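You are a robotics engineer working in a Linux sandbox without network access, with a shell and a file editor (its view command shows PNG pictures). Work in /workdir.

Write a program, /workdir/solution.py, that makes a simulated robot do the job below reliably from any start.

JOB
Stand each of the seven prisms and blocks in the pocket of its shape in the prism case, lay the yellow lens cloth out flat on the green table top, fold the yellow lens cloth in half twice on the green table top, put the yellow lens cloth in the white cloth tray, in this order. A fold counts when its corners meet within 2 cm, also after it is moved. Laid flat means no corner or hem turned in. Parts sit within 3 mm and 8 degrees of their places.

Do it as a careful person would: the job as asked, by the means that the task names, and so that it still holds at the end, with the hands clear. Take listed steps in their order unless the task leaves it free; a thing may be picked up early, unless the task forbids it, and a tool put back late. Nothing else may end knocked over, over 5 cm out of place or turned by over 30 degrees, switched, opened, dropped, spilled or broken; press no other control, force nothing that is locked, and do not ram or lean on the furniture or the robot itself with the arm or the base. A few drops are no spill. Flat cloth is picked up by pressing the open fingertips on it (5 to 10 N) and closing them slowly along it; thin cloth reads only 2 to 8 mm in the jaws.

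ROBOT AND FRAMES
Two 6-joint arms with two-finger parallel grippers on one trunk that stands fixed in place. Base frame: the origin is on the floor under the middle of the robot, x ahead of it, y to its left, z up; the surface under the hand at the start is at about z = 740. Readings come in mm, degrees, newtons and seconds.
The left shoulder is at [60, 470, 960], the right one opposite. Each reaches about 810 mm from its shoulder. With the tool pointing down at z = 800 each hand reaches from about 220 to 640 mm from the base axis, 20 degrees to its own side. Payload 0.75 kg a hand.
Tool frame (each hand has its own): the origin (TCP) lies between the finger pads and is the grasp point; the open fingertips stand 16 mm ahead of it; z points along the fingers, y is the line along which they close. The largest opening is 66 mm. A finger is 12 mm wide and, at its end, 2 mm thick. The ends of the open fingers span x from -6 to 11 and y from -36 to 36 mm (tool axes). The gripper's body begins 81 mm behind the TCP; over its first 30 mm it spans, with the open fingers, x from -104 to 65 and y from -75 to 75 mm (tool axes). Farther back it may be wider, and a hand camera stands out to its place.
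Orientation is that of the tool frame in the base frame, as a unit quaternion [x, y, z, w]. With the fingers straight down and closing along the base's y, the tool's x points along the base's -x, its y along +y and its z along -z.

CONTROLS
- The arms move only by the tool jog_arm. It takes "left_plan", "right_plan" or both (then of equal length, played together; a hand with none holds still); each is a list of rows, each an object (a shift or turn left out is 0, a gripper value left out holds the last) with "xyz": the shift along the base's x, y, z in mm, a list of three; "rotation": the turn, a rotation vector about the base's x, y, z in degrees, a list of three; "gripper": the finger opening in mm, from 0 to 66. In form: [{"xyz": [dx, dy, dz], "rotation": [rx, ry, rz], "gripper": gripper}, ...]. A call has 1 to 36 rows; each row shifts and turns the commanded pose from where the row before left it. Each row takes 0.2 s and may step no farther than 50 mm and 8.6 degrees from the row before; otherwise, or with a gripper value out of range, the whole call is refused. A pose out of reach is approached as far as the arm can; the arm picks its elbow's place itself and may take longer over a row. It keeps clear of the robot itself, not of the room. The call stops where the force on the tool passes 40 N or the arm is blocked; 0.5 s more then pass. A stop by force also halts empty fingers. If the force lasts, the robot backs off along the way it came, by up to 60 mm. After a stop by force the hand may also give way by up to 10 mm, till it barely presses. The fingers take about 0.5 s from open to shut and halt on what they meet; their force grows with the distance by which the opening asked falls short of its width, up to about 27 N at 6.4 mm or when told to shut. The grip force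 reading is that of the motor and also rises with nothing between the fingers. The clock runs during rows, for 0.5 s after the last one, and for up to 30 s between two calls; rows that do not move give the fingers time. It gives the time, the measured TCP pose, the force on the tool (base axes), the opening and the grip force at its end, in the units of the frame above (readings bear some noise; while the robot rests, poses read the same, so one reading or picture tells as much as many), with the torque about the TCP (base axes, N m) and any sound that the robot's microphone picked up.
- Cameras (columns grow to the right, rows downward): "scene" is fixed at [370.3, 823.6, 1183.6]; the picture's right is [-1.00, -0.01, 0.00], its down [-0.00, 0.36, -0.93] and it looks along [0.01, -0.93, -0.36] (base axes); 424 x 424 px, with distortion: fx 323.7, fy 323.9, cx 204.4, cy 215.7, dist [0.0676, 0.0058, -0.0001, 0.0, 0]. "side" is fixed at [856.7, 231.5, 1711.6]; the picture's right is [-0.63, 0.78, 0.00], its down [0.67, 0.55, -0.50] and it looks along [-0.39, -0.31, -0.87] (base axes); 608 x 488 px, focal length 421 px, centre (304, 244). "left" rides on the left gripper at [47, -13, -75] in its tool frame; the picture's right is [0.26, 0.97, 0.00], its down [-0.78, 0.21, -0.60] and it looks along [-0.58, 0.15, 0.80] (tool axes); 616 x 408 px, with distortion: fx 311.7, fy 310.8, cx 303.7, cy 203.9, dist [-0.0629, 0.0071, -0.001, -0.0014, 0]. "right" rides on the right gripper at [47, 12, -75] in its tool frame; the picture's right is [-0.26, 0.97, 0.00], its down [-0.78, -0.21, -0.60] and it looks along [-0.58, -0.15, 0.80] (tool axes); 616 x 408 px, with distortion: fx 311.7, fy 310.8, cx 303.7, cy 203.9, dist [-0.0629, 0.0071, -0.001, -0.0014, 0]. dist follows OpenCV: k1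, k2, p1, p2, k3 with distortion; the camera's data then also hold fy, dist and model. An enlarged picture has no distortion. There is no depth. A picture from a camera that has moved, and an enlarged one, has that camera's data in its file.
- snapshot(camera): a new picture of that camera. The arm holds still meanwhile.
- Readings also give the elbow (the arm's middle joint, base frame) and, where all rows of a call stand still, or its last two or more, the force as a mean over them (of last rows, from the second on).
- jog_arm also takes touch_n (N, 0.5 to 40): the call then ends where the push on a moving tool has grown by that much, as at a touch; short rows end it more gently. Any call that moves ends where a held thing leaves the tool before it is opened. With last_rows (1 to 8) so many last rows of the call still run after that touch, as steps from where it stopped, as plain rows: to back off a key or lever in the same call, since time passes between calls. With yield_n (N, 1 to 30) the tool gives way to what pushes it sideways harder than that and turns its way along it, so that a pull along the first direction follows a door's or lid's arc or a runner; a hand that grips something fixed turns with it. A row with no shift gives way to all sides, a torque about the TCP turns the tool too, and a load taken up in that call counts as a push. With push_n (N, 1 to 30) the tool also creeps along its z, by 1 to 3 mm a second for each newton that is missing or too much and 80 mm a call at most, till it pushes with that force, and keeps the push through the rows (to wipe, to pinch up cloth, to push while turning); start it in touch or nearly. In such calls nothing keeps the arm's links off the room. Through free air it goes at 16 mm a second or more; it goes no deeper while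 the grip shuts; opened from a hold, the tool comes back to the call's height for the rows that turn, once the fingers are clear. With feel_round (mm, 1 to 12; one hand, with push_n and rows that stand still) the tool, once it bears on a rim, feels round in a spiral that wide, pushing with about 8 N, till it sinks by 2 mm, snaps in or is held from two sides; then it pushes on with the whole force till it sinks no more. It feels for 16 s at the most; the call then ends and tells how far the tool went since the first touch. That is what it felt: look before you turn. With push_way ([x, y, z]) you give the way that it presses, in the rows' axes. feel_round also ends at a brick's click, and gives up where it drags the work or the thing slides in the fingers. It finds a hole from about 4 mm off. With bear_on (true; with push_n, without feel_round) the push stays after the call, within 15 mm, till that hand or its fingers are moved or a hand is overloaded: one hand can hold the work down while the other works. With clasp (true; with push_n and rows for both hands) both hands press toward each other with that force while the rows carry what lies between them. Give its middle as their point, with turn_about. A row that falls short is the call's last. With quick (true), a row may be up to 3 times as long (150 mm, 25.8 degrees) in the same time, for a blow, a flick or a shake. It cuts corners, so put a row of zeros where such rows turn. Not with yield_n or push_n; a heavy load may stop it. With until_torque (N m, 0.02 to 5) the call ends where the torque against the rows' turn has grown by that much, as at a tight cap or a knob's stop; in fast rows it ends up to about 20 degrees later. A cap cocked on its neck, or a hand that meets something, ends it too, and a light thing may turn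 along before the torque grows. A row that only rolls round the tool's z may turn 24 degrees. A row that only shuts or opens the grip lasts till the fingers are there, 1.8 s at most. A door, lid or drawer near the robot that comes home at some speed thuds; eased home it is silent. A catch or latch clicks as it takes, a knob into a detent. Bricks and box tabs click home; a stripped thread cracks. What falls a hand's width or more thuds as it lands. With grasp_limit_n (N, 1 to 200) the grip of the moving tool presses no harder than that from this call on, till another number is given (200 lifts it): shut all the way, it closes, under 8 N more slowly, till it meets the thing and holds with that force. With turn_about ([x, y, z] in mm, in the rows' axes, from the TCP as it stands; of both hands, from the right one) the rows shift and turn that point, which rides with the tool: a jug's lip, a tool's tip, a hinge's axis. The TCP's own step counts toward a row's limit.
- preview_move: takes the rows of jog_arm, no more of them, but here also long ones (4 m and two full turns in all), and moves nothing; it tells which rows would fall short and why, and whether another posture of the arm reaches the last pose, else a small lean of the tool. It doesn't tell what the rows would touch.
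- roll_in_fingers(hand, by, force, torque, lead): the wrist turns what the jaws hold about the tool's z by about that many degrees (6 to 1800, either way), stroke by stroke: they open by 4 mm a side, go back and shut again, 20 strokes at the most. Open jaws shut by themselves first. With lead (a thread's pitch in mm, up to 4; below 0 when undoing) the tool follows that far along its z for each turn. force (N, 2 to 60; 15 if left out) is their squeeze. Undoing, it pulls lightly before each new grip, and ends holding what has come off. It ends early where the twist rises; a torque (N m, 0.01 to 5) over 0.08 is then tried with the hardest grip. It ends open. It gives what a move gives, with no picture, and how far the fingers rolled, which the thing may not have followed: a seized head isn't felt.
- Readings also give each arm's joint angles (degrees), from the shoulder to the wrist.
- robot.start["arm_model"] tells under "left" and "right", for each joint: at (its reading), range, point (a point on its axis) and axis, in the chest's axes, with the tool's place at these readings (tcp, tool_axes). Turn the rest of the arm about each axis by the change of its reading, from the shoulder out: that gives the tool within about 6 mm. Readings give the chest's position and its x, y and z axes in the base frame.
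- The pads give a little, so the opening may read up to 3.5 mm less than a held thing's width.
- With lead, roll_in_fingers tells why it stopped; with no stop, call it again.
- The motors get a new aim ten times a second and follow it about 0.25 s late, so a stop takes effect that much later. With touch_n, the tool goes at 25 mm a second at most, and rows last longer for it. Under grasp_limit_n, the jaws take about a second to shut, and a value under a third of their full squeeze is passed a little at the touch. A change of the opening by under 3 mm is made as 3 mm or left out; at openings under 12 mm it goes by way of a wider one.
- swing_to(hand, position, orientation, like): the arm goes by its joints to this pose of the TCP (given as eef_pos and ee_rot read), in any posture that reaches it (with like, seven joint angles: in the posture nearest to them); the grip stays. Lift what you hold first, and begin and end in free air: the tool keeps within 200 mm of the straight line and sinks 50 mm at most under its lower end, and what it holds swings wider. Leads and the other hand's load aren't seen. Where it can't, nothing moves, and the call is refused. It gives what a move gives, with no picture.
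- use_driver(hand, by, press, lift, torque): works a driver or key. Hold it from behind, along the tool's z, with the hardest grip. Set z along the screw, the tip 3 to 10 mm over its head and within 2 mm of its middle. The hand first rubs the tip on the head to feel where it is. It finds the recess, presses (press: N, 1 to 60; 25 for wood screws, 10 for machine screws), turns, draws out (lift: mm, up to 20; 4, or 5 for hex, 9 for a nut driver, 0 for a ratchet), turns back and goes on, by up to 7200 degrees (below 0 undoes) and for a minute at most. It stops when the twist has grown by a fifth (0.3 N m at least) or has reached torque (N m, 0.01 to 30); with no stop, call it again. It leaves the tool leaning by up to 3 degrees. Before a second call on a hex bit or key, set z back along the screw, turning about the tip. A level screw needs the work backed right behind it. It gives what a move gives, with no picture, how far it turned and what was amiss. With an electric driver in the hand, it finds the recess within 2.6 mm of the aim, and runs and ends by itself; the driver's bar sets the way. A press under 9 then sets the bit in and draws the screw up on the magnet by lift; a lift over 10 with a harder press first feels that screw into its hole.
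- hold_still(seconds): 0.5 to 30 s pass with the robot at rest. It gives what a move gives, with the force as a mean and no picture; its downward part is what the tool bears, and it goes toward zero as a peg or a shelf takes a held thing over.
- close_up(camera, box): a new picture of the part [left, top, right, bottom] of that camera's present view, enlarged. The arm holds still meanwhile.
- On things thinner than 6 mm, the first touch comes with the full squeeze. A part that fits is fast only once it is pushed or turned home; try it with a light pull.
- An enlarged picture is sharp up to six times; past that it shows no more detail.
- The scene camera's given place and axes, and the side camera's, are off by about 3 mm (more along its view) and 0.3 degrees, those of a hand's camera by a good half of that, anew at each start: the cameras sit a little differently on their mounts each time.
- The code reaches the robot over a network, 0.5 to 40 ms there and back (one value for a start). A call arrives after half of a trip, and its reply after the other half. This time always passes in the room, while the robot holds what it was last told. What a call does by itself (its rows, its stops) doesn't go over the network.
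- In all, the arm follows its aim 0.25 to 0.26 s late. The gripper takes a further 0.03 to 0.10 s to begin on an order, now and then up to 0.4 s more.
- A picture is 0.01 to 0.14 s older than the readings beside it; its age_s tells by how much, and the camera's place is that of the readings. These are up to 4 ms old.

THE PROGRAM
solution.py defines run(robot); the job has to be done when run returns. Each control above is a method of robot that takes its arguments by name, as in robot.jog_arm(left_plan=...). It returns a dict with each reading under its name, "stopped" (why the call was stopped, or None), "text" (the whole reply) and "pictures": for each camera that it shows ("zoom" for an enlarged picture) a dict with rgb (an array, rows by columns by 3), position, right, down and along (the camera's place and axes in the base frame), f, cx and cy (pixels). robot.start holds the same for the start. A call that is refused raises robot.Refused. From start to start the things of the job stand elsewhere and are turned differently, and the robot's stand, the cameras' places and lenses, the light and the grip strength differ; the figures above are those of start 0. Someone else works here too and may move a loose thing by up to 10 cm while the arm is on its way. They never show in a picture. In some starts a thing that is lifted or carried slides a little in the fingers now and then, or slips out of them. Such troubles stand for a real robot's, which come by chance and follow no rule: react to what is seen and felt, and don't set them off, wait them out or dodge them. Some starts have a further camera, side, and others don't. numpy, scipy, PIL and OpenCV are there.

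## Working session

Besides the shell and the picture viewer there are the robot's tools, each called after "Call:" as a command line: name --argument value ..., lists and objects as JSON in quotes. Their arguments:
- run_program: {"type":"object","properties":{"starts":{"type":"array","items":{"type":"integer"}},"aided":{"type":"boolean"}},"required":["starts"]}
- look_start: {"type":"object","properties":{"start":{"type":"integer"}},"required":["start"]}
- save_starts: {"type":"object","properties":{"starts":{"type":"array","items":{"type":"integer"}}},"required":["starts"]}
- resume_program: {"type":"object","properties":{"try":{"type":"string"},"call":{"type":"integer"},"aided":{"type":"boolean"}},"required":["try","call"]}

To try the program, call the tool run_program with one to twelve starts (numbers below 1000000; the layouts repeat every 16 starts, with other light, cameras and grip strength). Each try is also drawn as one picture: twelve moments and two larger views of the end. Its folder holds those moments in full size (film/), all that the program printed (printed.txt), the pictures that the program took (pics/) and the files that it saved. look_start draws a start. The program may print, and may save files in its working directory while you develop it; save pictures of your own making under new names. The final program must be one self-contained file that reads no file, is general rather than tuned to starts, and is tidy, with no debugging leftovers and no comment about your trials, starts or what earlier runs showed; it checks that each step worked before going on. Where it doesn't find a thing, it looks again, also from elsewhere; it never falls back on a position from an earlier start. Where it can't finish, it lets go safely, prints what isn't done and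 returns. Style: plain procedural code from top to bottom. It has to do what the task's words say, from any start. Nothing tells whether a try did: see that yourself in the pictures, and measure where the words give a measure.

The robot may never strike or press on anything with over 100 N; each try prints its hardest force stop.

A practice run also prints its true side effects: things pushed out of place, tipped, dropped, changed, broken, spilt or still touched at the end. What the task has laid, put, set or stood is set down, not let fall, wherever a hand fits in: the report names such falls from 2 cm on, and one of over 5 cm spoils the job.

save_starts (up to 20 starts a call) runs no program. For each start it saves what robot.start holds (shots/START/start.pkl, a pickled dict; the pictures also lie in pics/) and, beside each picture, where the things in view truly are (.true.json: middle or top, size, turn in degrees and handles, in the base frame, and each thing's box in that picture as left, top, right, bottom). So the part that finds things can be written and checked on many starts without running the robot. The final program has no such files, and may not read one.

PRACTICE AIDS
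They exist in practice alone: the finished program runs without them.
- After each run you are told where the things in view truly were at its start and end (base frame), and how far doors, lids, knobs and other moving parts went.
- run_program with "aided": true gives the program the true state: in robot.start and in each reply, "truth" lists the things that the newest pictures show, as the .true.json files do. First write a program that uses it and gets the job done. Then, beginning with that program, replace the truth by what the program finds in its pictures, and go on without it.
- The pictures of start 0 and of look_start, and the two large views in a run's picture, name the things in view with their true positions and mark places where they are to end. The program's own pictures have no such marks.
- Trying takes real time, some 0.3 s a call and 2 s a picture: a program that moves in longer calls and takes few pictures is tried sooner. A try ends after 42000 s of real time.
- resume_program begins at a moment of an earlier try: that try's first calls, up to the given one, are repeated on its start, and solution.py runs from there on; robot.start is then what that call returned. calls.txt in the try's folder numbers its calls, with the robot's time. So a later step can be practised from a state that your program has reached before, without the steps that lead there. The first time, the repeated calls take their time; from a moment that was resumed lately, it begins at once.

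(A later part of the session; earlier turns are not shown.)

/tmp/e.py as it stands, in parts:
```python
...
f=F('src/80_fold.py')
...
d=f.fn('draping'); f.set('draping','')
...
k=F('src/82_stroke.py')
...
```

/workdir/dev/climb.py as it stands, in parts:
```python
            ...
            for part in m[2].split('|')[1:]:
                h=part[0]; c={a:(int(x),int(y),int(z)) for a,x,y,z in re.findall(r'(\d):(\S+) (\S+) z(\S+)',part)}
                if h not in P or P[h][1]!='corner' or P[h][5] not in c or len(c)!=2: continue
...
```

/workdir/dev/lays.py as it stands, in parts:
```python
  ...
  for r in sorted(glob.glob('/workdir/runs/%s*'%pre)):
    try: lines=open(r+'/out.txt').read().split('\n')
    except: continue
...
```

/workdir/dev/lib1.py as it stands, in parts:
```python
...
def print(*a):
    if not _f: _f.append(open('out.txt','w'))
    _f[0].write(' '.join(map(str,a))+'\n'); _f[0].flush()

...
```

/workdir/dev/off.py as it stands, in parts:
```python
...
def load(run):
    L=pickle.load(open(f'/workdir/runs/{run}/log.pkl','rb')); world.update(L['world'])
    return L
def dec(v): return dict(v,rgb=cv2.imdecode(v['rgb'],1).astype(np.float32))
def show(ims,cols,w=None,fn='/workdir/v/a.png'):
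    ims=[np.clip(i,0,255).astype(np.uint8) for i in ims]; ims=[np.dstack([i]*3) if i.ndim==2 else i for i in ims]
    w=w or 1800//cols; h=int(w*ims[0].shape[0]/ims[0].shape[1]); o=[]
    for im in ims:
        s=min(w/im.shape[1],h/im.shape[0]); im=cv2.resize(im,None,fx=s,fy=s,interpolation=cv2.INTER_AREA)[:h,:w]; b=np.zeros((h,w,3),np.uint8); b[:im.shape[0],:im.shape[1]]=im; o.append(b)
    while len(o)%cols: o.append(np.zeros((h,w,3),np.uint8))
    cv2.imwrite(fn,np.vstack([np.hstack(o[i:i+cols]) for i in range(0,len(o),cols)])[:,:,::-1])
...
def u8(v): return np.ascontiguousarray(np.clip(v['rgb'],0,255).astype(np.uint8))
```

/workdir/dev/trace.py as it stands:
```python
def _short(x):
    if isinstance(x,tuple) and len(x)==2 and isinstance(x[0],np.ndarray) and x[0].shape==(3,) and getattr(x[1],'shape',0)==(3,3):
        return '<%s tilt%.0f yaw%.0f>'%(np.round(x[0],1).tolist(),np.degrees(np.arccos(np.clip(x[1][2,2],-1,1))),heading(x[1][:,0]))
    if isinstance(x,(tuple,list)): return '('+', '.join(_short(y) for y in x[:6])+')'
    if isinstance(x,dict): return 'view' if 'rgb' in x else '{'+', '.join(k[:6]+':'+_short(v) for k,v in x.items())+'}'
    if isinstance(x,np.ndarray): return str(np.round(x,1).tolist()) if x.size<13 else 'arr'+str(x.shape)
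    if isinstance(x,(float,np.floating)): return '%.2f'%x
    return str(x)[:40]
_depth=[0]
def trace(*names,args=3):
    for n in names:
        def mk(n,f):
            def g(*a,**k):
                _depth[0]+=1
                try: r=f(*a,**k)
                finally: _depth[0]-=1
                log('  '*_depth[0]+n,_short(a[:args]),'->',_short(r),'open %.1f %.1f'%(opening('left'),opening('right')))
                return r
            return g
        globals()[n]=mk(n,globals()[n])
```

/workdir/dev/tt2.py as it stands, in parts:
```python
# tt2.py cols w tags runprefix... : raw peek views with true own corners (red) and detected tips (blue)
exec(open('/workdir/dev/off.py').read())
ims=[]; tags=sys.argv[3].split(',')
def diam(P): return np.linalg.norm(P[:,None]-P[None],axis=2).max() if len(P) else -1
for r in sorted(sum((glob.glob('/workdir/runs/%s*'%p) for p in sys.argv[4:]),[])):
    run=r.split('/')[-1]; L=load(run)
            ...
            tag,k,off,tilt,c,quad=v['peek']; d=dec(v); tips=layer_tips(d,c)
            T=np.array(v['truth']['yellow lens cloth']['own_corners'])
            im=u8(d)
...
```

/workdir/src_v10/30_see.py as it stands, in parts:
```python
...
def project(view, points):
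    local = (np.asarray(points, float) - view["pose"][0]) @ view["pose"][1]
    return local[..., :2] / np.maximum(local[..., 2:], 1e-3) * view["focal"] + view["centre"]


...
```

```bash
cd /workdir && cat > dev/f1.py <<'E'
# f1.py PLY NNN... : per fold and hand: stance, bite, aim, REL at let go / smoothing
import sys,glob,re,ast
ply=sys.argv[1]
for pre in sys.argv[2:]:
  for r in sorted(glob.glob('/workdir/runs/%s*'%pre)):
    L=[re.sub(r'^\[.*?\] *','',l.rstrip()) for l in open(r+'/out.txt')]
    idx=[i for i,l in enumerate(L) if l.startswith('fold {')]
    for i,j in zip(idx,idx[1:]+[len(L)]):
        seg=L[i:j]; f=ast.literal_eval(seg[0][5:]); e=[k for k,l in enumerate(seg) if l.startswith(('CHECKPOINT smooth','RES fold2','OUT'))]; seg=seg[:e[0]] if e else seg
        lg=[l for l in seg if l.startswith('REL let go')]
        for h in ('lr' if ply=='1' else 'r'):
            p=[l for l in seg if l.startswith('PINCH %s %s'%(h,ply))]
            if not p or not lg: continue
            m=re.search(r'off (\S+) lean (\S+) .* r (\d+) k(\d) d(\d+) z(\S+) open (\S+) touch \[(.*?)\] pin \[(.*?)\]',p[-1]); k=m[4]
            aim=[l for l in seg if l.startswith('aim '+h)]; aim=re.sub(r'aim \w+ |\.|\[|\]','',aim[0]) if aim else ''
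            def get(l):
                part=[x for x in l.split('|') if ' %s:'%k in x]
                return {a:(int(b),int(c),int(d)) for a,b,c,d in re.findall(r'(\d):(\S+) (\S+) z(\S+)',part[0])} if part else {}
            s=''
            for l in [l for l in seg if l.startswith(('REL let go','REL before tread','REL smoothed'))]:
                g=get(l)
                if len(g)==2:
                    o=[v for a,v in g.items() if a!=k][0]; t=g[k]
                    if 'let go' in l: s+=' | tgt %+3d%+3d%2d held %+3d%+3d%3d'%(*o,*t)
                    s+=' | %+3d%+3d%3d'%(t[0]-o[0],t[1]-o[1],t[2]-o[2])
                elif len(g)>2: s+=' |'+''.join(' %+3d%+3d%3d,'%g[a] for a in (order if 'let' not in l else (order:=sorted(g,key=lambda a:g[a][2]))) if a in g)
            print(r[-2:],h,'n%d o%3s l%3s>%s r%s d%-2s z%-2s j%s'%(len(p),m[1],m[2],'%2d,%2d'%f[h][2],m[3],m[5],m[6],m[7][:3]),'t%3d%3d'%tuple(map(float,m[8].split())),'p%3d%3d'%tuple(map(float,m[9].split())),'aim %-9s'%' '.join(aim.split()).replace('True','').replace('False','F'),s)
E
python3 dev/f1.py 1 109 112 | sort -k2,2 -s | cut -c1-190; sed -n '/^def press_and_close/,$p' dev/trace.py | cut -c150-700
```

```text
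  File "/workdir/dev/f1.py", line 26
    elif len(g)>2: s+=' |'+''.join(' %+3d%+3d%3d,'%g[a] for a in (order if 'let' not in l else (order:=sorted(g,key=lambda a:g[a][2]))) if a in g)
                                                                                                ^^^^^^^^^^^^^^^^^^^^^^^^^^^^^^^^^^^^^
SyntaxError: assignment expression cannot be used in a comprehension iterable expression
```

```bash
cd /workdir && python3 - <<'E'
s=open('dev/f1.py').read()
a=s.index("                elif len(g)>2"); b=s.index("            print(r[-2:]")
s=s[:a]+'''                elif len(g)>2:
                    if 'let' in l: order=sorted(g,key=lambda a:g[a][2])
                    s+=' |'+''.join('%+3d%+3d%3d,'%g[a] for a in order if a in g)
'''+s[b:]
open('dev/f1.py','w').write(s)
E
python3 dev/f1.py 1 109 112 | sort -k2,2 -s | cut -c1-190; tail -2 dev/trace.py | cut -c1-700
```

```text
32 l n1 o  0 l 30>15,40 r547 d4  z0  j1.8 t 28 -5 p 32 -8 aim -2 1       | tgt  -6 +5 0 held +24+12 19 | +30 +7 19 |  +1 +7 10 |  -5 +8  3
33 l n1 o  0 l 15>30,15 r405 d9  z0  j1.7 t 26 -3 p 31 -3 aim 5 5        | tgt  +1-13 0 held  +8-14 12 |  +7 -1 12 |  +2 +2  9 |  -3 +1  6
34 l n1 o  0 l 15>30,30 r533 d6  z2  j1.8 t 27 -3 p 32 -7 aim 5 -3       | tgt  -3+14 0 held +10 +5 23 | +13 -9 23 |  -2 -5  2 |  +0 -7  2
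35 l n1 o  0 l 15>30,30 r408 d1  z0  j2.0 t 26 -3 p 23 -3 aim 11 -5      | tgt  -7 -4 0 held +15 +2 21 | +22 +6 21 |  +1 +9 11 |  -9 +3  5
36 l n1 o  0 l 15>15,30 r496 d5  z2  j1.6 t 25 -2 p 26 -4 aim 1 2        | tgt  -3 +3 4 held  +2 +2 15 |  +5 -1 11 |  -1 -1  6 |  -5 -2  2
37 l n1 o-15 l 15>30,15 r408 d6  z3  j1.5 t 26 -7 p 30 -7 aim 1 3        | tgt  -5 +2 2 held -11 +3  1 |  -6 +1 -1 |  -9 +0 -1 |  -6 -1  0
38 l n1 o-15 l 15>30,15 r395 d1  z3  j1.5 t 25 -7 p 28 -7 aim -11 -3     | tgt  -1 +7 0 held  -9 +0  4 |  -8 -7  4 |  -8 -4  4 |  -8 -4  1
39 l n1 o  0 l 15>30,30 r473 d5  z5  j1.7 t 27 -3 p 32 -4 aim 3 -3       | tgt  -2 +4 0 held +10 +1  2 | +12 -3  2 |  +9 -1  2 |  +0 -2  2
40 l n1 o-15 l 15>30,15 r403 d6  z0  j1.8 t 24 -7 p 29 -8 aim 11 -11     | tgt +11 +7 0 held  +6 -6  9 |  -5-13  9 | -12-13  9 | -14-15  0
41 l n1 o  0 l 15>30,30 r396 d3  z0  j1.5 t 26 -3 p 25 -3 aim -3 2       | tgt  -1 -2 3 held +20 +6 10 | +21 +8  7 | +10 +9 10 |  +7+10 10
41 l n1 o-15 l 15>30,15 r402 d2  z7  j1.6 t 24 -6 p 22 -5 aim 8 -5       | tgt  -3 -5 0 held +10 +9  7 | +13+14  7
78 l n1 o  0 l 15>30,30 r490 d3  z2  j1.6 t 24 -3 p 25 -6 aim 11 4       | tgt -28+21 0 held +26 +3 10 | +54-18 10 |  +4-16 11 |  -1-14  8
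79 l n1 o-15 l 15>30,30 r545 d3  z0  j1.7 t 27 -8 p 31 -9 aim -1 -10     | tgt -14 +5 1 held  -4+29 21 | +10+24 20 | -15+22 12 | -16+20  9
80 l n1 o  0 l 15>15,40 r545 d3  z2  j1.7 t 26 -3 p 26 -7 aim -1 3       | tgt -15 +5 0 held -11 +0 14 |  +4 -5 14 |  -2 -4  4 |  -2 -4  2
81 l n1 o  0 l 15>30,15 r413 d11 z14 j1.7 t 27 -3 p 31 -3 aim 2 -5       | tgt  +3 -6 0 held +25 -1 34 | +22 +5 34 |  +1+10  0 |  -3 +8  0
81 l n1 o-15 l 15>30,15 r402 d10 z0  j1.7 t 24 -6 p 24 -6 aim 9 0        | tgt  -2 -8 0 held  +4 +2  5 |  +6+10  5 |  +2 +8  3 |  -3 +4  3
82 l n1 o  0 l 15>15,30 r521 d5  z3  j1.6 t 25 -2 p 26 -4 aim -9 3       | tgt +18-15 0 held  +6 +0 13 | -12+15 13 | -16+13  5 | -21 +5  0
83 l n1 o-15 l 15>30,15 r412 d2  z1  j1.6 t 27 -7 p 30 -8 aim -2 1       | tgt  -3 +6 0 held  -3 +6  5 |  +0 +0  5 |  +0 -1  5 |  -3 -2  6
83 l n1 o-15 l 15>30,15 r402 d5  z4  j1.6 t 24 -8 p 24 -6 aim -5 -0      | tgt  +4 -6 0 held  -2 +8  5 |  -6+14  5 | -10+16  3 | -14+16  1
84 l n1 o  0 l 15>30,30 r493 d4  z5  j1.5 t 25 -4 p 25 -7 aim -4 4       | tgt  -5 -2 0 held  -8 +3  7 |  -3 +5  7 |  -3 +8  5 |  -2 +6  2
90 l n1 o  0 l 15>30,15 r395 d8  z0  j1.7 t 27 -2 p 33 -3 aim 14 4       | tgt -11 +3 5 held  +5 +5 14 | +16 +2  9 |  +3 +7  7 |  -1 +6  5
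91 l n1 o-14 l 15>30,15 r430 d5  z7  j1.9 t 24 -4 p 23 -5 aim 13 2       | tgt -12+10 0 held  +8 +5 13 | +20 -5 13 |  +8 -6 10 |  +1 -5  7
93 l n1 o  0 l 15>30,15 r408 d4  z1  j2.0 t 26 -2 p 28 -4 aim 8 -4       | tgt  +0 +8 0 held +25 +2 21 | +25 -6 21 |  +3 -3 15 |  -4 -7  8
94 l n1 o  0 l 15>30,30 r492 d8  z0  j1.9 t 28 -4 p 31 -8 aim -11 3      | tgt  -3 -9 2 held  +6 +9 15 |  +9+18 13 |  -2+14 12 |  -7 +9  8
94 l n1 o-15 l 15>30,30 r493 d4  z0  j1.5 t 26 -7 p 31 -8 aim -1 4       | tgt  +0 -4 0 held  +8 +4 15 |  +8 +8 15 |  -3 +9  8 |  -4 +8  7
32 r n1 o  0 l 30>30,30 r238 d5  z0  j1.8 t 26  4 p 27  3 aim -0 -6      | tgt  -4 +3 0 held +11 +2  9 | +15 -1  9 |  +4 -1  9 |  +0 -1  1
33 r n1 o  0 l 15>30,30 r395 d4  z7  j1.7 t 26  3 p 31  2 aim -1 -3      | tgt  -4-12 0 held  +7 -7  1 | +11 +5  1 |  +8 +6  1 |  +5 +7  2
34 r n1 o  0 l 15>30,15 r258 d5  z0  j1.8 t 27  0 p 22  3 aim -7 -2      | tgt  +0 +6 0 held +27 -4 11 | +27-10 11 |  +5 -5  8 |  +2 -8  0
35 r n1 o 15 l 15>30,15 r402 d3  z0  j1.6 t 24  7 p 23  6 aim -5 1       | tgt  -1 +2 0 held  -2-15  7 |  -1-17  7 |  -8-12  4 | -14-13  0
36 r n1 o  0 l 15>30,15 r312 d1  z0  j1.6 t 27  3 p 31  0 aim 4 1        | tgt  -2 -8 7 held +21 -7 14 | +23 +1  7 |  +5 +0  9 |  +1 -1  8
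37 r n1 o 15 l 15>30,15 r391 d6  z4  j1.9 t 24  8 p 29  7 aim -4 3       | tgt  -6-12 0 held  -3-11  1 |  +3 +1  1 |  +4 -1  1 |  +3 -1  1
38 r n1 o  0 l 15>30,15 r394 d3  z0  j1.8 t 25  3 p 31  4 aim 9 -4       | tgt -21-18 7 held  +8-16 21 | +29 +2 14 |  +7 -8  7 |  +4 -7  7
39 r n1 o  0 l 15>30,15 r338 d8  z0  j1.7 t 26  3 p 30  4 aim -2 -2      | tgt  +2 +4 1 held +26 +1 12 | +24 -3 11 | +11 +0 14 |  +3 -1  8
40 r n1 o 15 l 15>30,15 r394 d2  z4  j1.8 t 26  7 p 30  7 aim -8 -4      | tgt  -1 -1 3 held  +1 -4  2 |  +2 -3 -1 |  +1 -4  0 |  +1 -3  0
41 r n1 o  0 l 15>30,15 r394 d5  z3  j1.4 t 26  3 p 23  3 aim -0 8       | tgt  -7 +1 0 held  -6 +8  1 |  +1 +7  1 |  -2 +8  0 |  -3 +7  0
41 r n1 o 15 l  0>30,15 r406 d5  z1  j1.6 t 25  3 p 22  3 aim 3 -4       | tgt  +4 -2 4 held +16-11 24 | +12 -9 20
78 r n1 o  0 l 15>30,15 r312 d4  z0  j1.6 t 26  2 p 29  0 aim -3 2       | tgt  +8 +0-1 held +27 -4  9 | +19 -4 10 |  +3-10 -3 |  +2 -9 -2
79 r n1 o  0 l 30>30,30 r235 d5  z4  j1.4 t 26  3 p 22  5 aim -10 -4     | tgt  +4 +5 5 held  -2-28 13 |  -6-33  8 | -15-28  5 | -21-25  4
80 r n1 o  0 l 15>30,15 r244 d4  z0  j1.7 t 26  3 p 21  3 aim 1 0        | tgt  -5-13 0 held +25-11 19 | +30 +2 19 |  +7 +3 14 |  +0 +3  2
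81 r n1 o 15 l 15>30,15 r382 d2  z0  j1.7 t 23  7 p 22  6 aim -7 -5      | tgt  -1 -1 0 held +12-17 30 | +13-16 30 |  +1-30 18 |  -2-27 13
81 r n1 o 15 l 15>30,15 r391 d1  z0  j1.7 t 24  7 p 23  7 aim -3 4       | tgt  +2 -1 0 held +12 -4  8 | +10 -3  8 |  +0 -1  8 |  -2 -1  6
82 r n1 o  0 l 15>30,15 r274 d6  z0  j1.8 t 26  2 p 28 -1 aim 4 1        | tgt -10-17 5 held +19-11 15 | +29 +6 10 |  +9 -7 11 |  +6 -3  8
83 r n1 o 15 l 15>30,15 r391 d2  z4  j1.6 t 24  7 p 22  6 aim -3 1       | tgt  -7-12 9 held  +6-10 10 | +13 +2  1 |  +6 +3  4 |  +2 +1  6
83 r n1 o  0 l 15>30,15 r392 d2  z0  j1.8 t 26  3 p 32  5 aim 1 -2       | tgt -10-20 0 held  +4-23 16 | +14 -3 16 |  -3 -5 11 |  -7 -5  0
84 r n1 o  0 l 15>30,15 r306 d4  z8  j1.7 t 27  3 p 30  0 aim 2 9        | tgt  -2 -8 7 held +14 -4 10 | +16 +4  3 |  +1 +6  3 |  +4 +5  0
90 r n1 o 15 l 15>30,15 r392 d5  z7  j1.5 t 25  6 p 30  5 aim -2 -6      | tgt  +9-10 0 held  +6-11  0 |  -3 -1  0 |  -4 +0  0 |  -4 -1  0
91 r n1 o  0 l 15>30,15 r349 d1  z0  j1.6 t 25  2 p 23  2 aim -12 -3     | tgt  +2 -3 1 held +13-20 13 | +11-17 12 |  +0-10  7 |  -2 -9  5
93 r n2 o  0 l 15>30,30 r395 d7  z0  j1.3 t 31  3 p 30  3 aim -2 -11     | tgt  -3 +1 6 held +18-13 18 | +21-14 12 |  +0-10  3 |  -3-10 -1
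94 r n1 o  0 l 15>30,15 r316 d3  z0  j1.5 t 26  3 p 23  4 aim -2 5       | tgt  -2 +1 0 held +20 -4 15 | +22 -5 15 |  +6 -3 11 |  +2 -3 10
94 r n1 o  0 l 15>30,15 r319 d3  z3  j1.9 t 26  3 p 29  1 aim 5 -4       | tgt  -5 -7 0 held +13 +3 11 | +18+10 11 | +12 +9  7 |  +2 +9 10
            return g
        globals()[n]=mk(n,globals()[n])
```

```bash
cd /workdir && python3 dev/f1.py 2 109 112 | cut -c1-230; cat src/85_spread.py; cat dev/sp.py | cut -c1-200
```

```text
32 r n1 o  0 l 15>30,15 r354 d4  z1  j3.0 t 37  3 p 31  4 aim -1 -4      | -3-11  0, -7 -4  4,+13 -6 14,+13 -5 23, | +3 -1  0, -1 +6  4,+11 +5 13, +4 +4 18, | -3 -4  0, -8 +2  2, -4 +2 11, -6 -2 11,
33 r n1 o  0 l 15>30,15 r396 d3  z0  j2.0 t 35  3 p 40  5 aim -0 1       | +7 -8  0, +2 -8  3,+12-21 14,+20-13 28, |+23 +9  0,+18+10  3,+20-11  8,+17 -2 11, |+13 +9  0, +6 +9  2, +6-12  7, +3 +0  9,
34 r n1 o 15 l 15>30,15 r374 d5  z4  j2.2 t 34  6 p 31  6 aim -1 -3      | +7+13  0, +5 +7  2, +9 +4  7,+15 -8 12, |+11+12  0,+10 +6  2, +9 -1  2,+15 -6  7, | -6+12  0, -8 +6  2, -8 -1  0, -5 -3  9,
35 r n1 o 15 l 15>30,15 r402 d0  z1  j3.4 t 42  9 p 46  9 aim 1 -2       | +7-19  0, -1 -5  6,+36-22 15,+27-28 28, |+11-16  0, +3 -3  6,+39-14 16, +4 -1 19, | -4-20  0,-12 -5  1, +0-10 21,-20 -1  2,
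36 r n1 o  0 l 40>30,40 r392 d5  z4  j2.2 t 36  3 p 39  4 aim 1 1        | +1 -5  3, +7-10  3, +6 +0  3,+20-10 13, | +5 -3  1, +2 -7  0,+10 +2  1,+11 -2  7, | -3 -3  0, -3 -8  0, +1 +3  0, -2 -1  4,
37 r n1 o  0 l 40>30,40 r391 d4  z0  j2.3 t 35  4 p 40  4 aim 4 -2       | +1-19  0, -4-23  1,+16-22 16, +6-13 17, | +7-19  0, +2-23  1, +8-18 17, +3-14 13, | -7-21  0,-13-27  1,-11-18 16,-13-18 11,
39 r n1 o  0 l 15>30,15 r400 d2  z10 j2.0 t 34  4 p 40  7 aim 3 0        | -1 +1  0, +0 -1  1, +3 +4  2,+23 +1 10, | +8 +3  0, +9 +1  0,+12 +7  1,+25+11 10, | -9 -1  0, -8 -4  1, -6 +1  2, -1+10  8,
40 r n1 o 15 l 15>30,15 r400 d1  z0  j2.2 t 32  8 p 37  6 aim -4 -0      |+20 -8  0, +4-24  0,+20-28 15, +6-31 21, |+28+17  0,+11 +0  0,+18 +3  6, +8 -5 13, | +9+17  0, -8 +0  0, -7 +8 14, -9 -5  8,
41 r n1 o  0 l 40>30,40 r388 d5  z0  j2.1 t 34  4 p 40  2 aim 2 3        | +1 -2  0,+32 -4  9,+10 +6 10,+12-15 12, | +5 +8  0,+18 +6 12,+13+16  8, +8 -5  9, |-10 +4  0, -9 +4 11, -8+10  6,-12 -8  7,
78 r n1 o  0 l 15>30,15 r363 d4  z5  j2.0 t 34  2 p 32  3 aim -7 -6      | +7-12  0, +6-25  7,+14-27 11,+11-19 13, |+11+11  0, +7 -1  4, +1 -5  1, +8 +7  4, | +0 +8  0, -5 -3  2,-20 -8  0, -3 +5  2,
79 r n1 o 15 l 15>30,15 r331 d10 z5  j2.6 t 32  7 p 29  4 aim -3 -3     
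80 r n1 o  0 l 15>30,15 r335 d4  z0  j2.3 t 37  1 p 27  3 aim -7 -5      | -3 -7  0, -4 -8  1,+16 -5  5,+22-16 12, | -1 +8  0, -2 +6  1,+13+14  5,+12 -2 15, |-13 +2  0,-14 +1  2,-10+10  5, -7 -9 12,
81 r n1 o  0 l 15>30,15 r374 d2  z0  j2.3 t 34  2 p 31  3 aim -2 -7      | +7-14  0, +2 -4  0,+36 -8 11, +1+21 17, |+20-21  0,+15-11  0,+36-16 14,+11+14 10, | +3-20  0, -1 -9  0, +3-12 12, -6+16  5,
81 r n1 o  0 l 15>30,15 r355 d1  z3  j2.3 t 42  3 p 47  5 aim -0 0       | +6-15  0, +4-12  1,+40-11  6,+22-26 22, |+22+11  0,+18+15  1,+51+22 12,+16-12  3, |+12 +9  0, +8+13  1,+34+22 13, -4-14  0,
82 r n1 o  0 l 15>30,15 r358 d4  z9  j1.9 t 34  1 p 39  2 aim -4 9       |+11 -4  2, -9 +0  8, -4 +3 19,+28 +9 25, |+30+13  1,+10+17  3, -2 +2  0,+40+39 16, |+10+15  0,-10+15  0,-27 -1  0, -5+40 18,
83 r n1 o  0 l 15>30,15 r364 d5  z4  j2.1 t 34  3 p 40  4 aim 2 -1       | +1-12  0, -2-15  4, +3-15  5, +5-15  9, | +2 -6  0, +0 -8  4, +2-11  4, +3-10  6, |-15-13  0,-15-17  2,-13-17  3,-15-16  9,
83 r n1 o  0 l 40>30,40 r363 d3  z0  j2.5 t 42  4 p 46  3 aim 0 -0 F     |+37-42  2,+27-38 16,+12-19  0, -1 +0  1, | +9-43  2, -1-38 21, -5-22  0,-15 -3  0,
84 r n1 o  0 l 15>30,15 r363 d4  z5  j1.9 t 35  2 p 41  3 aim 8 0        | +2-24  0, +6-30  0,+16-15  6,+13-20 10, | +5 -9  0, +8-16  0,+10 +4  3, +8 -7 10, | -8-12  0, -4-17  0, -9 +5  1,-12-10  0,
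90 r n1 o  0 l 15>30,15 r368 d4  z0  j2.0 t 35  2 p 42  3 aim -9 -2      | +3-42  2, +2-34  8,+33-30 15, +6-38 19, |+11-17  0,+10-10  7,+25 -4 15, +9-12 10, | +0-20  0, -4-13  5, +2 -5 15, -4-15  7,
91 r n1 o  0 l 15>30,15 r359 d4  z1  j2.4 t 32  2 p 31  3 aim -5 -4      | +4-21  0, +4-25  3,+23-25  8, +7-23 12, | +7 -1  0, +5 -5  1,+21 -5  8, +8 -4  7, | -9-11  0, -9-14  2, -4-12  7, -6-14  7,
93 r n1 o  0 l 15>30,15 r355 d7  z4  j2.0 t 35  2 p 39  0 aim -6 -5      | +6 -6  0, +2-12  7, -2-10 10,+29-11 19, | +7 +8  0, +1 +2  6, -2 +4  8,+10 -1 14, |-10 +6  0,-15 +0  7,-16 +1  8,-11 -2 14,
94 r n1 o  0 l 40>30,40 r368 d3  z0  j2.3 t 34  4 p 38  3 aim 13 6       |+22-35  3, +7-17  6,+11-24 10,+19-19 15, |+19-17  2, +4 +2  2, +6 -7  5,+11 -1  9, | +6-24  3, -2 -4  1, -7-15  4, -3 -6 15,
94 r n1 o  0 l 15>30,15 r354 d3  z0  j1.9 t 34  2 p 32  2 aim 13 -4      |+13-28  0, +4-25  4,+14-21 11,+16+15 17, |+16-15  0, +6-11  3,+12 -8 11,+19+28 15, | -6-16  0,-17-11  2,-15 -8  6, -7+25 17,


# ---------------------------------------------------------------- spreading the cloth

# The record of a lay: the spots that were held, the way in which the cloth trails from them, and spots missed since.
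NO_LAY = {"held": [], "out": None, "missed": []}


def spot_on(outline, k, doubt):
    """A point of an outline, described like a corner."""
    ahead, behind = outline[(k + 12) % len(outline)] - outline[k], outline[k - 12] - outline[k]
    angle = (heading(behind) - heading(ahead)) % 360.0
    return {"at": outline[k], "inward": heading(ahead) + angle / 2, "angle": angle, "doubt": doubt}


def likely_corners(outline, last):
    """An outline's corners, with less doubt on those that the last lay makes likely to be the cloth's own."""
    corners, is_open = corners_along(outline), area_of(outline) > 0.72 * CLOTH_SIDE ** 2
    known = [(spot, doubt) for spot, doubt in last["held"] if doubt < 12.0 or is_open]
    if last["out"] is not None:
        known.append((outline[(outline @ last["out"][:2]).argmax()], 0.0))
    for spot, doubt in known:
        near = [corner for corner in corners if np.linalg.norm(corner["at"] - spot[:2]) < 32.0]
        if not near:
            near = [spot_on(outline, np.linalg.norm(outline - spot[:2], axis=1).argmin(), 40.0)]
            corners += near
        corner = min(near, key=lambda corner: corner["doubt"])
        corner["doubt"] = corner["doubt"] + 20.0 if is_open and doubt else 1.0 + 0.2 * min(corner["doubt"], 40.0)
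    for corner in corners:
        corner["doubt"] += 25.0 * sum(np.linalg.norm(corner["at"] - spot) < 40.0 for spot in last["missed"])
    return corners


def pairs_along(outline, corners, spent):
    """Pairs of spots on an outline that may be neighbouring corners of the cloth, with their doubt; the best first."""
    pairs = []
    for first in sorted(corners, key=lambda corner: corner["doubt"])[:4]:
        within = np.linalg.norm(outline - first["at"], axis=1) < 0.85 * CLOTH_SIDE
        for second in corners + [spot_on(outline, k, 50.0) for k in np.flatnonzero(within != np.roll(within, 1))]:
            span = np.linalg.norm(first["at"] - second["at"])
            doubt = first["doubt"] + min(second["doubt"], 50.0) + 0.15 * max(0.0, 275.0 - span) + 1.5 * max(0.0, span - 298.0)
            if spent and all(min(np.linalg.norm(c["at"] - spot[:2]) for spot in spent) < 55.0 for c in (first, second)):
                doubt += 70.0
            if span > 150.0 and first["doubt"] < min(second["doubt"], 35.0):
                pairs.append((doubt, first, second))
    return sorted(pairs, key=lambda pair: pair[0])


def turned_stances(pair):
    """Stances for both hands on a pair of spots that suit them also when these have become the cloth's far corners."""
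    line, options = pair[0]["at"] - pair[1]["at"], {}
    for hand, corner, side in zip(HANDS, pair, (0.5, -0.5)):
        end = world["place"][0] + [CLOTH_SIDE / 2, side * np.linalg.norm(line), 0.0]
        outward = heading(end - world[hand]["shoulder"]) - 90.0 + heading(line)
        options[hand] = pinch_stances(hand, corner, lambda yaw: 0.25 * max(0.0, abs(wrap(yaw - outward)) - 45.0))
    return next(joint_stances(options), None)


def opening_hold(outline, last):
    """The stances from which a crumpled cloth is likeliest to open, of both hands or else of one; None out of reach."""
    corners, spent, best = likely_corners(outline, last), [spot for spot, _ in last["held"]], (110.0, None)
    if len(spent) == 1:
        spent.append(outline[(outline @ last["out"][:2]).argmax()])
    for doubt, *pair in pairs_along(outline, corners, spent)[:6]:
        for left, right in (pair, pair[::-1]):
            twist = abs(wrap(heading(left["at"] - right["at"]) - 90.0))
            chosen = twist < 125.0 and doubt < best[0] and turned_stances((left, right))
            if chosen:
                cost = doubt + 0.05 * twist + 0.2 * sum(way["cost"] for way in chosen.values())
                best = min(best, (cost, chosen), key=lambda option: option[0])
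    if best[1] is None:
        for corner, hand in itertools.product(corners, HANDS):
            for way in pinch_stances(hand, corner)[:1]:
                best = min(best, (corner["doubt"] + 0.3 * way["cost"] - 1e3, {hand: way}), key=lambda option: option[0])
    return best[1]


def hang_and_lay(chosen, last):
    """Pinch the cloth at these stances, let it hang and trail it onto its place. Gives a record of that lay."""
    place = world["place"]
    step_aside(hand for hand in HANDS if hand not in chosen)
    if not pinch(chosen):
        return dict(last, missed=last["missed"] + [way["corner"]["at"] for way in chosen.values()])
    if len(chosen) == 1:
        out = trail_across(*chosen, place)
    else:
        out = bearing(180.0) if lay_down(place[0] + [CLOTH_SIDE / 2 - 8.0, 0.0, 0.0]) else None
    held = [(tip(hand), way["corner"]["doubt"]) for hand, way in chosen.items()]
    put_down(place)
    world["cloth"] = place[0]
    return NO_LAY if out is None else {"held": held, "out": out, "missed": []}


def turn_longest_hem(outline):
    """Of a cloth with a side hem folded in, turn the longest side to the robot. Tells whether there was such a hem."""
    corners = four_corners(outline, 0.0)
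    (left, near, right, far), stray = shape_of(outline, corners)
    if area_of(outline) < 0.66 * CLOTH_SIDE ** 2 or stray > 35.0 or max(left, right) < max(near, far) + 10.0:
        return False
    swivel(pose_of(np.array([corner["at"] for corner in corners])), 90.0 if left > right else -90.0, 0.2 * (near + far))
    return True


def spread_cloth():
    """Hang the cloth from spots ever nearer to two of its corners till it lies open, and flatten it. Tells whether it
    lies flat."""
    last, slack = NO_LAY, 0.0
    for _ in range(20):
        outline = see_cloth()
        world["last"] = last
        checkpoint("w%d" % _)
        corners = open_corners(outline)
        if corners and flatten(corners, slack):
            return True
        if corners:
            outline, last, slack = see_cloth(), NO_LAY, slack + 3.0
        if outline is not None and turn_longest_hem(outline):
            outline, last = see_cloth(), NO_LAY
        chosen = None if outline is None else opening_hold(outline, last)
        log("CHOSE", chosen and {h: (w["corner"]["at"].round().tolist(), round(w["corner"]["doubt"])) for h, w in chosen.items()})
        if chosen is None:
            return False
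        last = hang_and_lay(chosen, last)
        if map_at(tray_region(), outline).any() and see_tray():
            make_room()
    return False
# sp.py RUN [from_s] : compact story of the spreading
import sys,re
for run in sys.argv[1:]:
    run,_,t0=run.partition(':'); print('==',run); line=''
    for l in open('/workdir/runs/%s/out.txt'%run):
        m=re.match(r'\[(\d+) (\d+)s\] +(.*)',l)
        if not m or int(m[2])<int(t0 or 0): continue
        t=m[3]
        if t.startswith('SEE') and float(t.split()[2])<0.78: line+=' a%s'%t.split()[2]
        elif t.startswith('CHOSE'): line+=' lay%d'%t.count('([')
        elif t.startswith('PINCH') and float(t.split('open ')[1].split()[0])<1.25: line+=' miss'
        elif t.startswith('NO PLAN') and not line.endswith('NP'): line+=' NP'
        elif 'held thing left' in t: line+=' slip'
        elif t.startswith('smooth'): line+=' tread'+''.join(re.findall(r"'([lr])",t))
        elif t.startswith(('scrape','swivel')): line+=' '+t.split()[0]+('!' if 'False' in t else '')
        elif t.startswith('STATE'):
            cs=re.findall(r'd *(\d+) z *(-?\d+) s *(-?\d+) b *(-?\d+)',t)
            print(m[1],m[2]+'s',line,'=>',' '.join('%s/%s(%s,%s)'%c if int(c[0])>9 or int(c[1])>7 or int(c[3])+int(c[2])/2>15 else '.' for c in cs),re.search(r'\[[^]]*\]',t)[0] if min(map(int,re.searc
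        elif t.startswith('RES flat'): print('FLAT'); break
```

```bash
cd /workdir && cat > dev/f2.py <<'E'
# f2.py RUN:k ... : right-hand views during the k-th second fold, cropped round the true corners
exec(open('/workdir/dev/off.py').read())
ims=[]
for a in sys.argv[1:]:
    run,k=a.split(':'); L=load(run); V=L['views']
    e=[i for i,v in enumerate(V) if v.get('result')=='fold2'][int(k)]; b=max(i for i in range(e) if V[i].get('result')=='brought')
    vs=[v for v in V[b+1:e+1] if v['camera']=='right']; vs=[v for v in vs if v['tag']!='watch'][-5:]
    for v in vs:
        d=dec(v); T=np.array(v['truth']['yellow lens cloth']['own_corners']); im=u8(d); P=project(d,T)
        for j,p in enumerate(P):
            if np.abs(p).max()<2000: cv2.circle(im,(int(p[0]),int(p[1])),2,(255,0,0),-1); cv2.putText(im,str(j),(int(p[0])+3,int(p[1])),0,0.35,(255,0,0),1)
        im=im[:300,110:510].copy(); cv2.putText(im,'%s %d'%(run[-2:],v['n']),(5,20),0,0.6,(255,0,0),2); ims.append(im)
show(ims,5,390)
E
python3 dev/f2.py 112_start82:0 112_start94:1 112_start81:0 112_start80:0 112_start84:0
```

```text
(no output)
```

View /workdir/v/a.png

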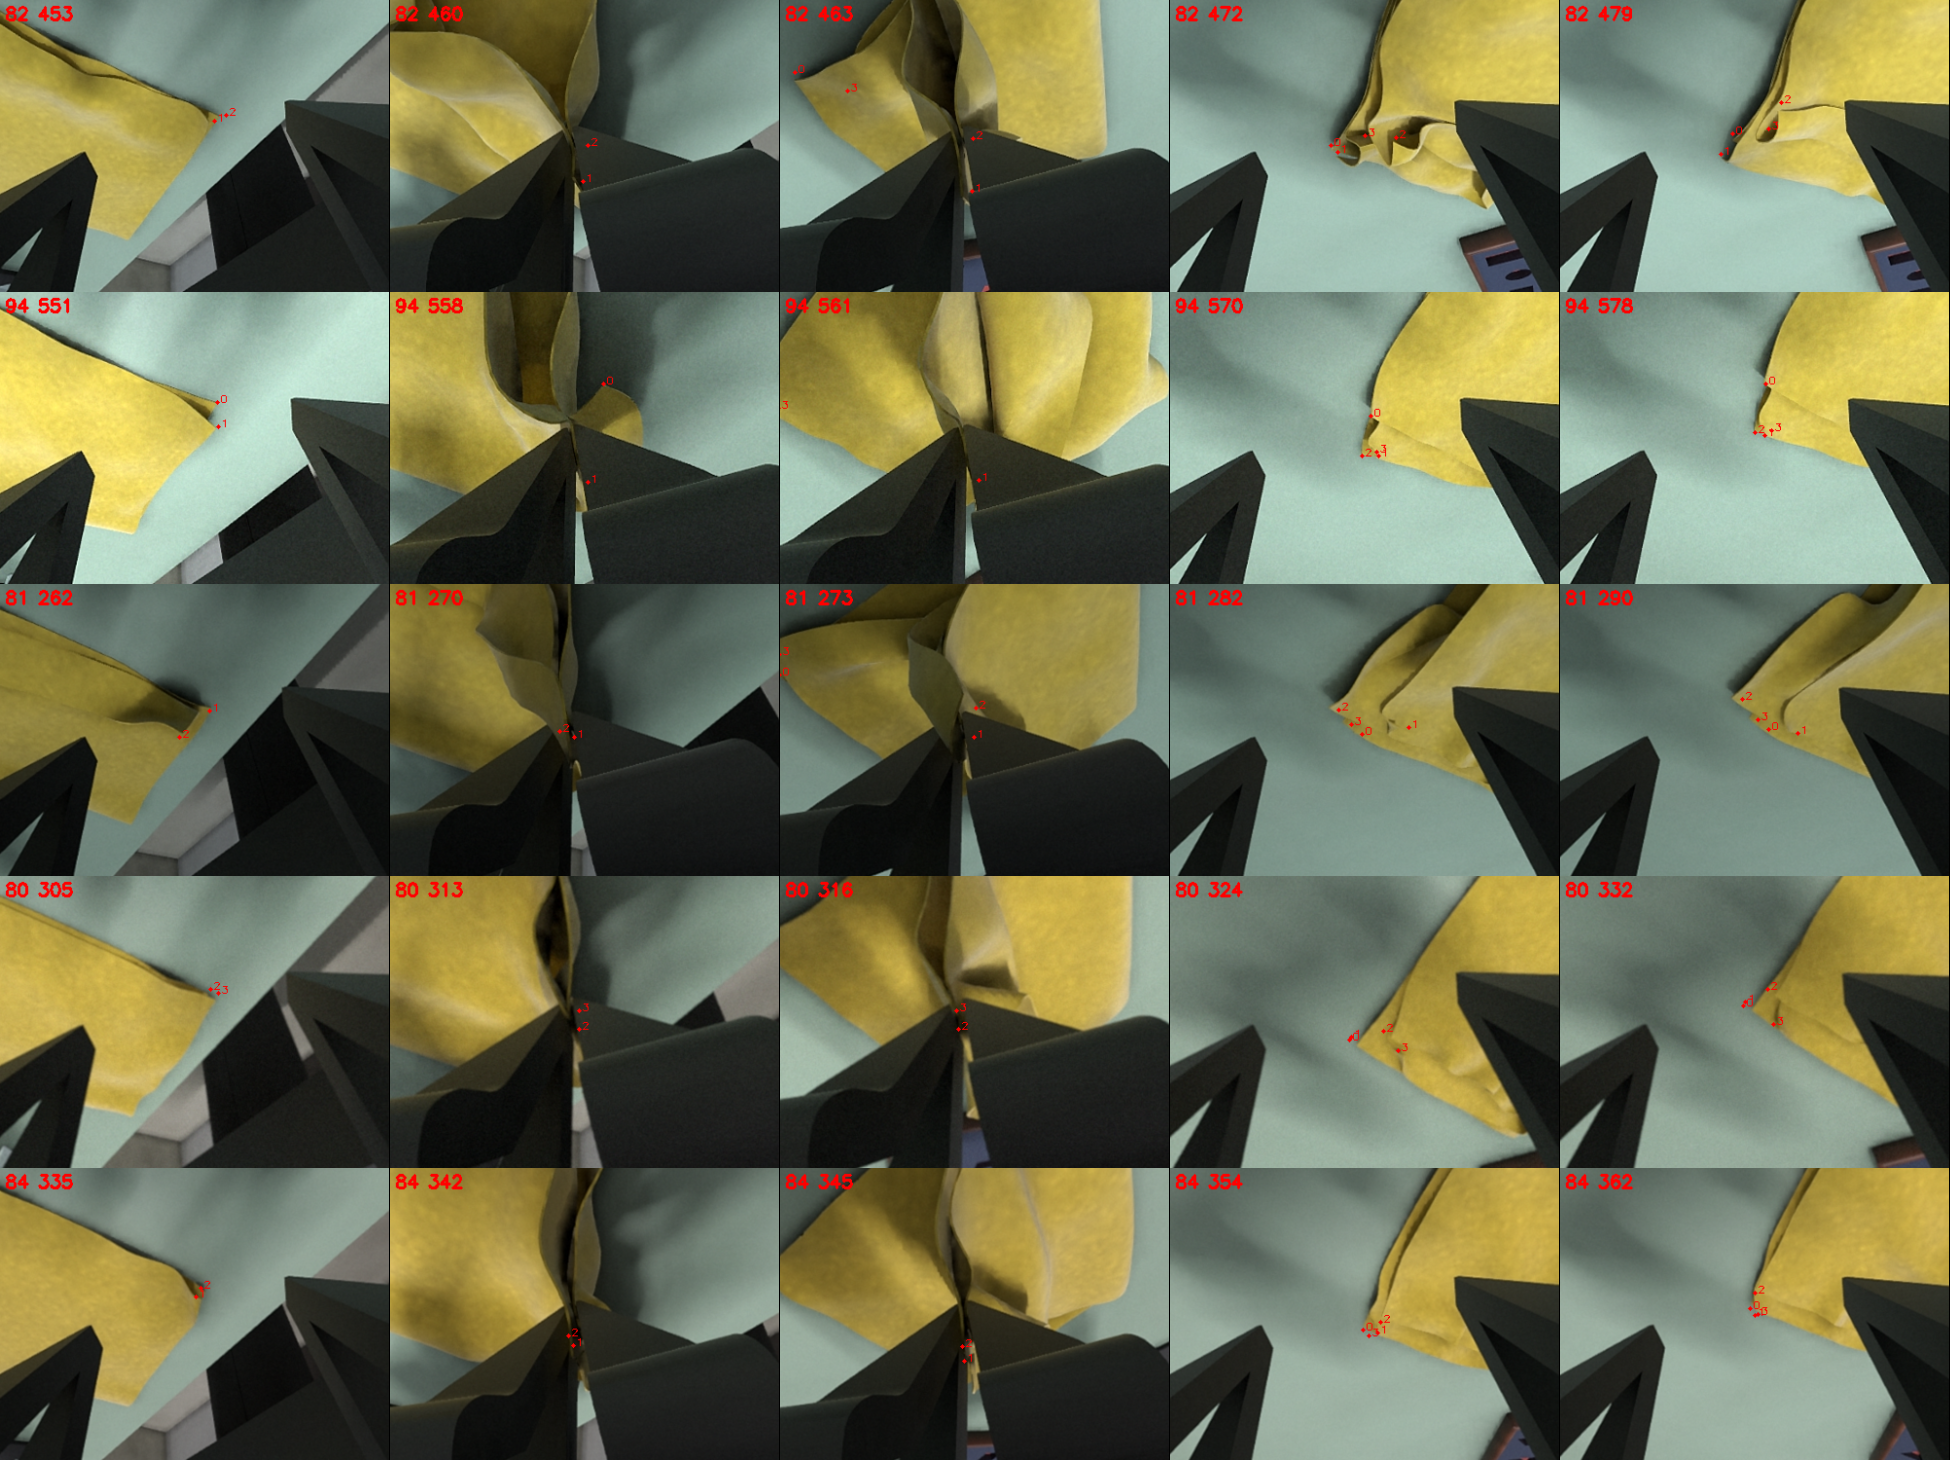

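```bash
cd /workdir && cat > dev/sp2.py <<'E'
# sp2.py NNN : one line per spreading
import sys,re,glob
for r in sorted(glob.glob('/workdir/runs/%s*'%sys.argv[1])):
    line=''; t0=None
    for l in open(r+'/out.txt'):
        m=re.match(r'\[(\d+) (\d+)s\] +(.*)',l)
        if not m: continue
        t=m[3]; now=int(m[2])
        if t.startswith(('CHECKPOINT cal','OUT')):
            if line: print(r[-3:],now-t0,line,'FAILED')
            t0=now; line=''; continue
        if t0 is None: continue
        if t.startswith('SEE'): line+=' %d'%(100*float(t.split()[2]))
        elif t.startswith('CHOSE'): line+=' L%d'%t.count('([')
        elif t.startswith('PINCH'): line+=('m' if float(t.split('open ')[1].split()[0])<1.25 else 'c' if int(re.search(r' d(\d+)',t)[1])<25 else 'x')
        elif t.startswith('NO PLAN') and not line.endswith('NP'): line+=' NP'
        elif 'held thing left' in t: line+=' slip'
        elif t.startswith('smooth'): line+='t'
        elif t.startswith(('scrape','swivel')): line+=' '+t[:2].upper()+('!' if 'False' in t else '')
        elif t.startswith('RES flat'): print(r[-3:],now-t0,line,'FLAT'); line=''; t0=None
    if line: print(r[-3:],now-t0,line,'...')
E
python3 dev/sp2.py 112 | cut -c1-330
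```

```text
t78 224  16 L1x 28 L2xmmx 49 L2cc 92t 92tt 93 FLAT
t78 340  23 L1x 24 L2cx 38 L2xx 55 L2 54 L2 54 L2cmc 69 L2cx 74 L2cc 82t 82t 92 SC ...
t79 450  17 L1mx 33 L2cc 60 L1x 30 L2cmx 59 L2cx 75 SW 77 L2cx 83 L2cmc 81 L2cc 93t 93t 93 FLAT
t80 270  19 L1mmm 19 L1m 19 L1mx 28 L2cx 56 L2cc 89t 90t 90 FLAT
t81 279  20 L1mc 42 L2cc 92t 92tt 92 SC 92tt 92 SW 93 FLAT
t81 294  23 L1x 37 L2cx slip 37 L2xc 68 L2cc 81 L2cc 92t 93t 93 FLAT
t82 598  19 L1x 35 L2xx 63 L2xx 39 L2xx 28 L2mxmm 28 L2xc 51 L2xx 40 L1x 28 L2cx 60 L2 56 L2 56 L2 56 L1c 38 L2cc 71 L2cc 90t 90t 92 FLAT
t83 147  19 L1c 40 L2cc 90t 91tt 91 FLAT
t83 432  23 L1x 19 L2cx 22 L2xc 19 L2 17 L2xc 34 L2cc 45 L2cc 92t 92t 92 SC 93tt 93 FLAT
t84 418  19 L1mc 43 L2xc 73 L2xc 79 L2cc 83t 84t 83 SC 84t 83 SW 84 SW 84 SC 94tt 94 FLAT
t90 398  17 L1c 43 L2xx 81 L2mxc 80 L2mmcc 75 L2xx 54 L2mxmx 30 L2cc 91t 92t 92 FLAT
t91 381  17 L1c 40 L2mcx 79 L2cc 83t 84t 84 SC 85t 84 SW 84 SW 83 SC 93tt 93 FLAT
t92 850  18 L1c 44 L2cx slip 46 L2cx slip 34 L2xc 54 L2cc 79 L2cc 79 L2cc 80 L2cc 80 L2cc 80 L2cc 67 L2xc 69 L2cx 68 L2xc 67 L2 slipcc 42 L2 slipxc 38 L2xc 51 L2xx 33 L2xx 27 L2cx 60 L2cc FAILED
t93 176  18 L1c 43 L2xc slip 43 L2cc 90t 91t 91 FLAT
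t93 506  24 L2xx 20 L1x 25 L2xc 30 L2xx 36 L2xc 56 L2cc 76 L2cc 79 L2cc 78 L2cc 81 L2cc 81 L2cc 79 L2 slipcc ...
t94 179  16 L1c 42 L2cc 45 L2cc 91t 91t 92 FLAT
t94 290  23 L1x 41 L2xx 33 L2 slipxx 60 L2cc 86t 86t 86 SC 90t 91 FLAT
```

```bash
cd /workdir && cat dev/ws.py | cut -c1-220; grep -E "SEE|near|edge|OPEN" runs/112_start92/out.txt | cut -c1-190 | sed -n '1,26p';  grep -E "SEE|near|edge|OPEN" runs/112_start93/out.txt | cut -c1-190 | tail -16
```

```text
# ws.py cols RUN:from:to... : the cloth from above before each lay, with true corners and the pinched spots
exec(open('/workdir/dev/off.py').read())
import re
ims=[]
for a in sys.argv[2:]:
    run,lo,hi=a.split(':'); L=load(run); lines=open('/workdir/runs/%s/out.txt'%run).read().split('\n')
    for l in lines:
        if 'CHOSE' in l and int(lo)<=int(l[1:].split()[0])<=int(hi):
            n=int(l[1:].split()[0]); v=[v for v in L['views'] if v['n']<=n][-1]; T=np.array(v['truth']['yellow lens cloth']['own_corners']); c=world['place'][0]
            g=grid_on(c[:2]-230,c[:2]+230,1.5,741.5).transpose(1,0,2)[::-1,::-1]; im=sample(dec(v)['rgb'],project(v,g)).astype(np.uint8).copy()
            px=lambda p:(int((c[1]+230-p[1])/1.5),int((c[0]+230-p[0])/1.5))
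            for k,p in enumerate(T): cv2.putText(im,str(k),px(p),0,0.5,(255,0,0),2); cv2.circle(im,px(p),2,(255,0,0),-1)
            for h,(p,d) in (eval(l[l.index('CHOSE')+6:]) or {}).items(): cv2.circle(im,px(p),7,(0,0,255),1); cv2.putText(im,h[0],(px(p)[0]-16,px(p)[1]+14),0,0.6,(0,0,255),2)
            cv2.putText(im,'%s %d'%(run[-2:],n),(3,15),0,0.5,(255,255,255),1); ims.append(im)
show(ims,int(sys.argv[1]),260)
[42 65s] edge 233.00
[52 90s] SEE area 0.18 [ 51. 236.  40. 234.] 44.06 ([[552, -225, 741], [629, -269, 741], [699, -425, 741], [553, -307, 763]], 0.22, 807.0)
[66 126s] SEE area 0.44 [108. 333.  66. 291.] 76.67 ([[590, -102, 765], [375, 29, 741], [320, 112, 744], [367, -75, 741]], 0.49, 772.0)
[87 156s]   near 187.00
[87 156s]   near 200.00
[87 156s]   near 215.00
[87 156s]   near 245.00
[87 156s]   near 290.00
[97 182s] SEE area 0.46 [ 82. 285. 157. 263.] 41.97 ([[477, -110, 741], [319, 102, 742], [395, 42, 741], [510, -76, 742]], 0.5, 768.0)
[116 209s]   near 187.00
[116 209s]   near 200.00
[116 209s]   near 215.00
[116 209s]   near 245.00
[116 209s]   near 290.00
[126 237s] SEE area 0.34 [ 77. 335.  24. 300.] 39.56 ([[423, -11, 741], [276, -147, 741], [359, -62, 741], [493, 70, 741]], 0.38, 786.0)
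[147 266s]   near 187.00
[153 279s] SEE area 0.54 [ 85. 287. 258. 351.] 12.08 ([[422, 65, 752], [561, -167, 748], [350, -35, 741], [479, 230, 742]], 0.58, 759.0)
[168 302s]   near 187.00
[174 316s] SEE area 0.79 [255. 287. 266. 271.] 21.31 ([[302, 114, 744], [339, -175, 743], [583, -102, 770], [545, 148, 742]], 0.86, 770.0)
[189 337s]   near 187.00
[195 352s] SEE area 0.79 [246. 277. 254. 282.] 7.96 ([[554, 123, 768], [550, -147, 747], [305, -131, 741], [319, 152, 741]], 0.86, 768.0)
[209 372s]   near 187.00
[215 386s] SEE area 0.80 [252. 284. 259. 284.] 21.91 ([[305, 116, 746], [330, -168, 741], [568, -128, 772], [549, 134, 742]], 0.87, 775.0)
[230 409s]   near 187.00
[236 424s] SEE area 0.80 [238. 283. 256. 275.] 6.61 ([[557, 120, 772], [567, -145, 746], [320, -157, 741], [316, 131, 741]], 0.89, 772.0)
[251 446s]   near 187.00
[379 733s]   near 187.00
[385 746s] SEE area 0.56 [118. 175. 264. 295.] 26.67 ([[562, 157, 742], [332, 16, 754], [555, -145, 757], [538, 104, 742]], 0.61, 772.0)
[400 769s]   near 187.00
[406 792s] SEE area 0.76 [257. 277. 226. 267.] 10.57 ([[303, 99, 741], [565, 123, 766], [557, -143, 756], [358, -180, 743]], 0.82, 766.0)
[421 815s]   near 187.00
[427 834s] SEE area 0.79 [251. 280. 255. 270.] 11.23 ([[552, 122, 749], [325, 146, 750], [314, -139, 746], [556, -133, 769]], 0.86, 769.0)
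[442 855s]   near 187.00
[448 869s] SEE area 0.78 [241. 283. 251. 288.] 8.83 ([[333, 147, 741], [544, 129, 760], [560, -136, 771], [325, -141, 748]], 0.84, 771.0)
[462 890s]   near 187.00
[468 908s] SEE area 0.81 [249. 284. 258. 291.] 8.64 ([[552, 135, 749], [337, 154, 751], [316, -133, 749], [554, -134, 765]], 0.86, 765.0)
[482 929s]   near 187.00
[488 942s] SEE area 0.81 [250. 287. 274. 269.] 18.00 ([[313, 145, 741], [563, 128, 763], [598, -121, 764], [319, -147, 748]], 0.87, 770.0)
[488 942s] OPEN [(2, 5), (7, 2), (4, 4), (-12, 1)] [257. 294. 256. 274.]
[502 963s]   near 187.00
[508 978s] SEE area 0.79 [253. 274. 220. 275.] 17.53 ([[554, 122, 753], [319, 130, 754], [368, -140, 742], [550, -149, 766]], 0.86, 766.0)
[531 1010s]   near 187.00
```

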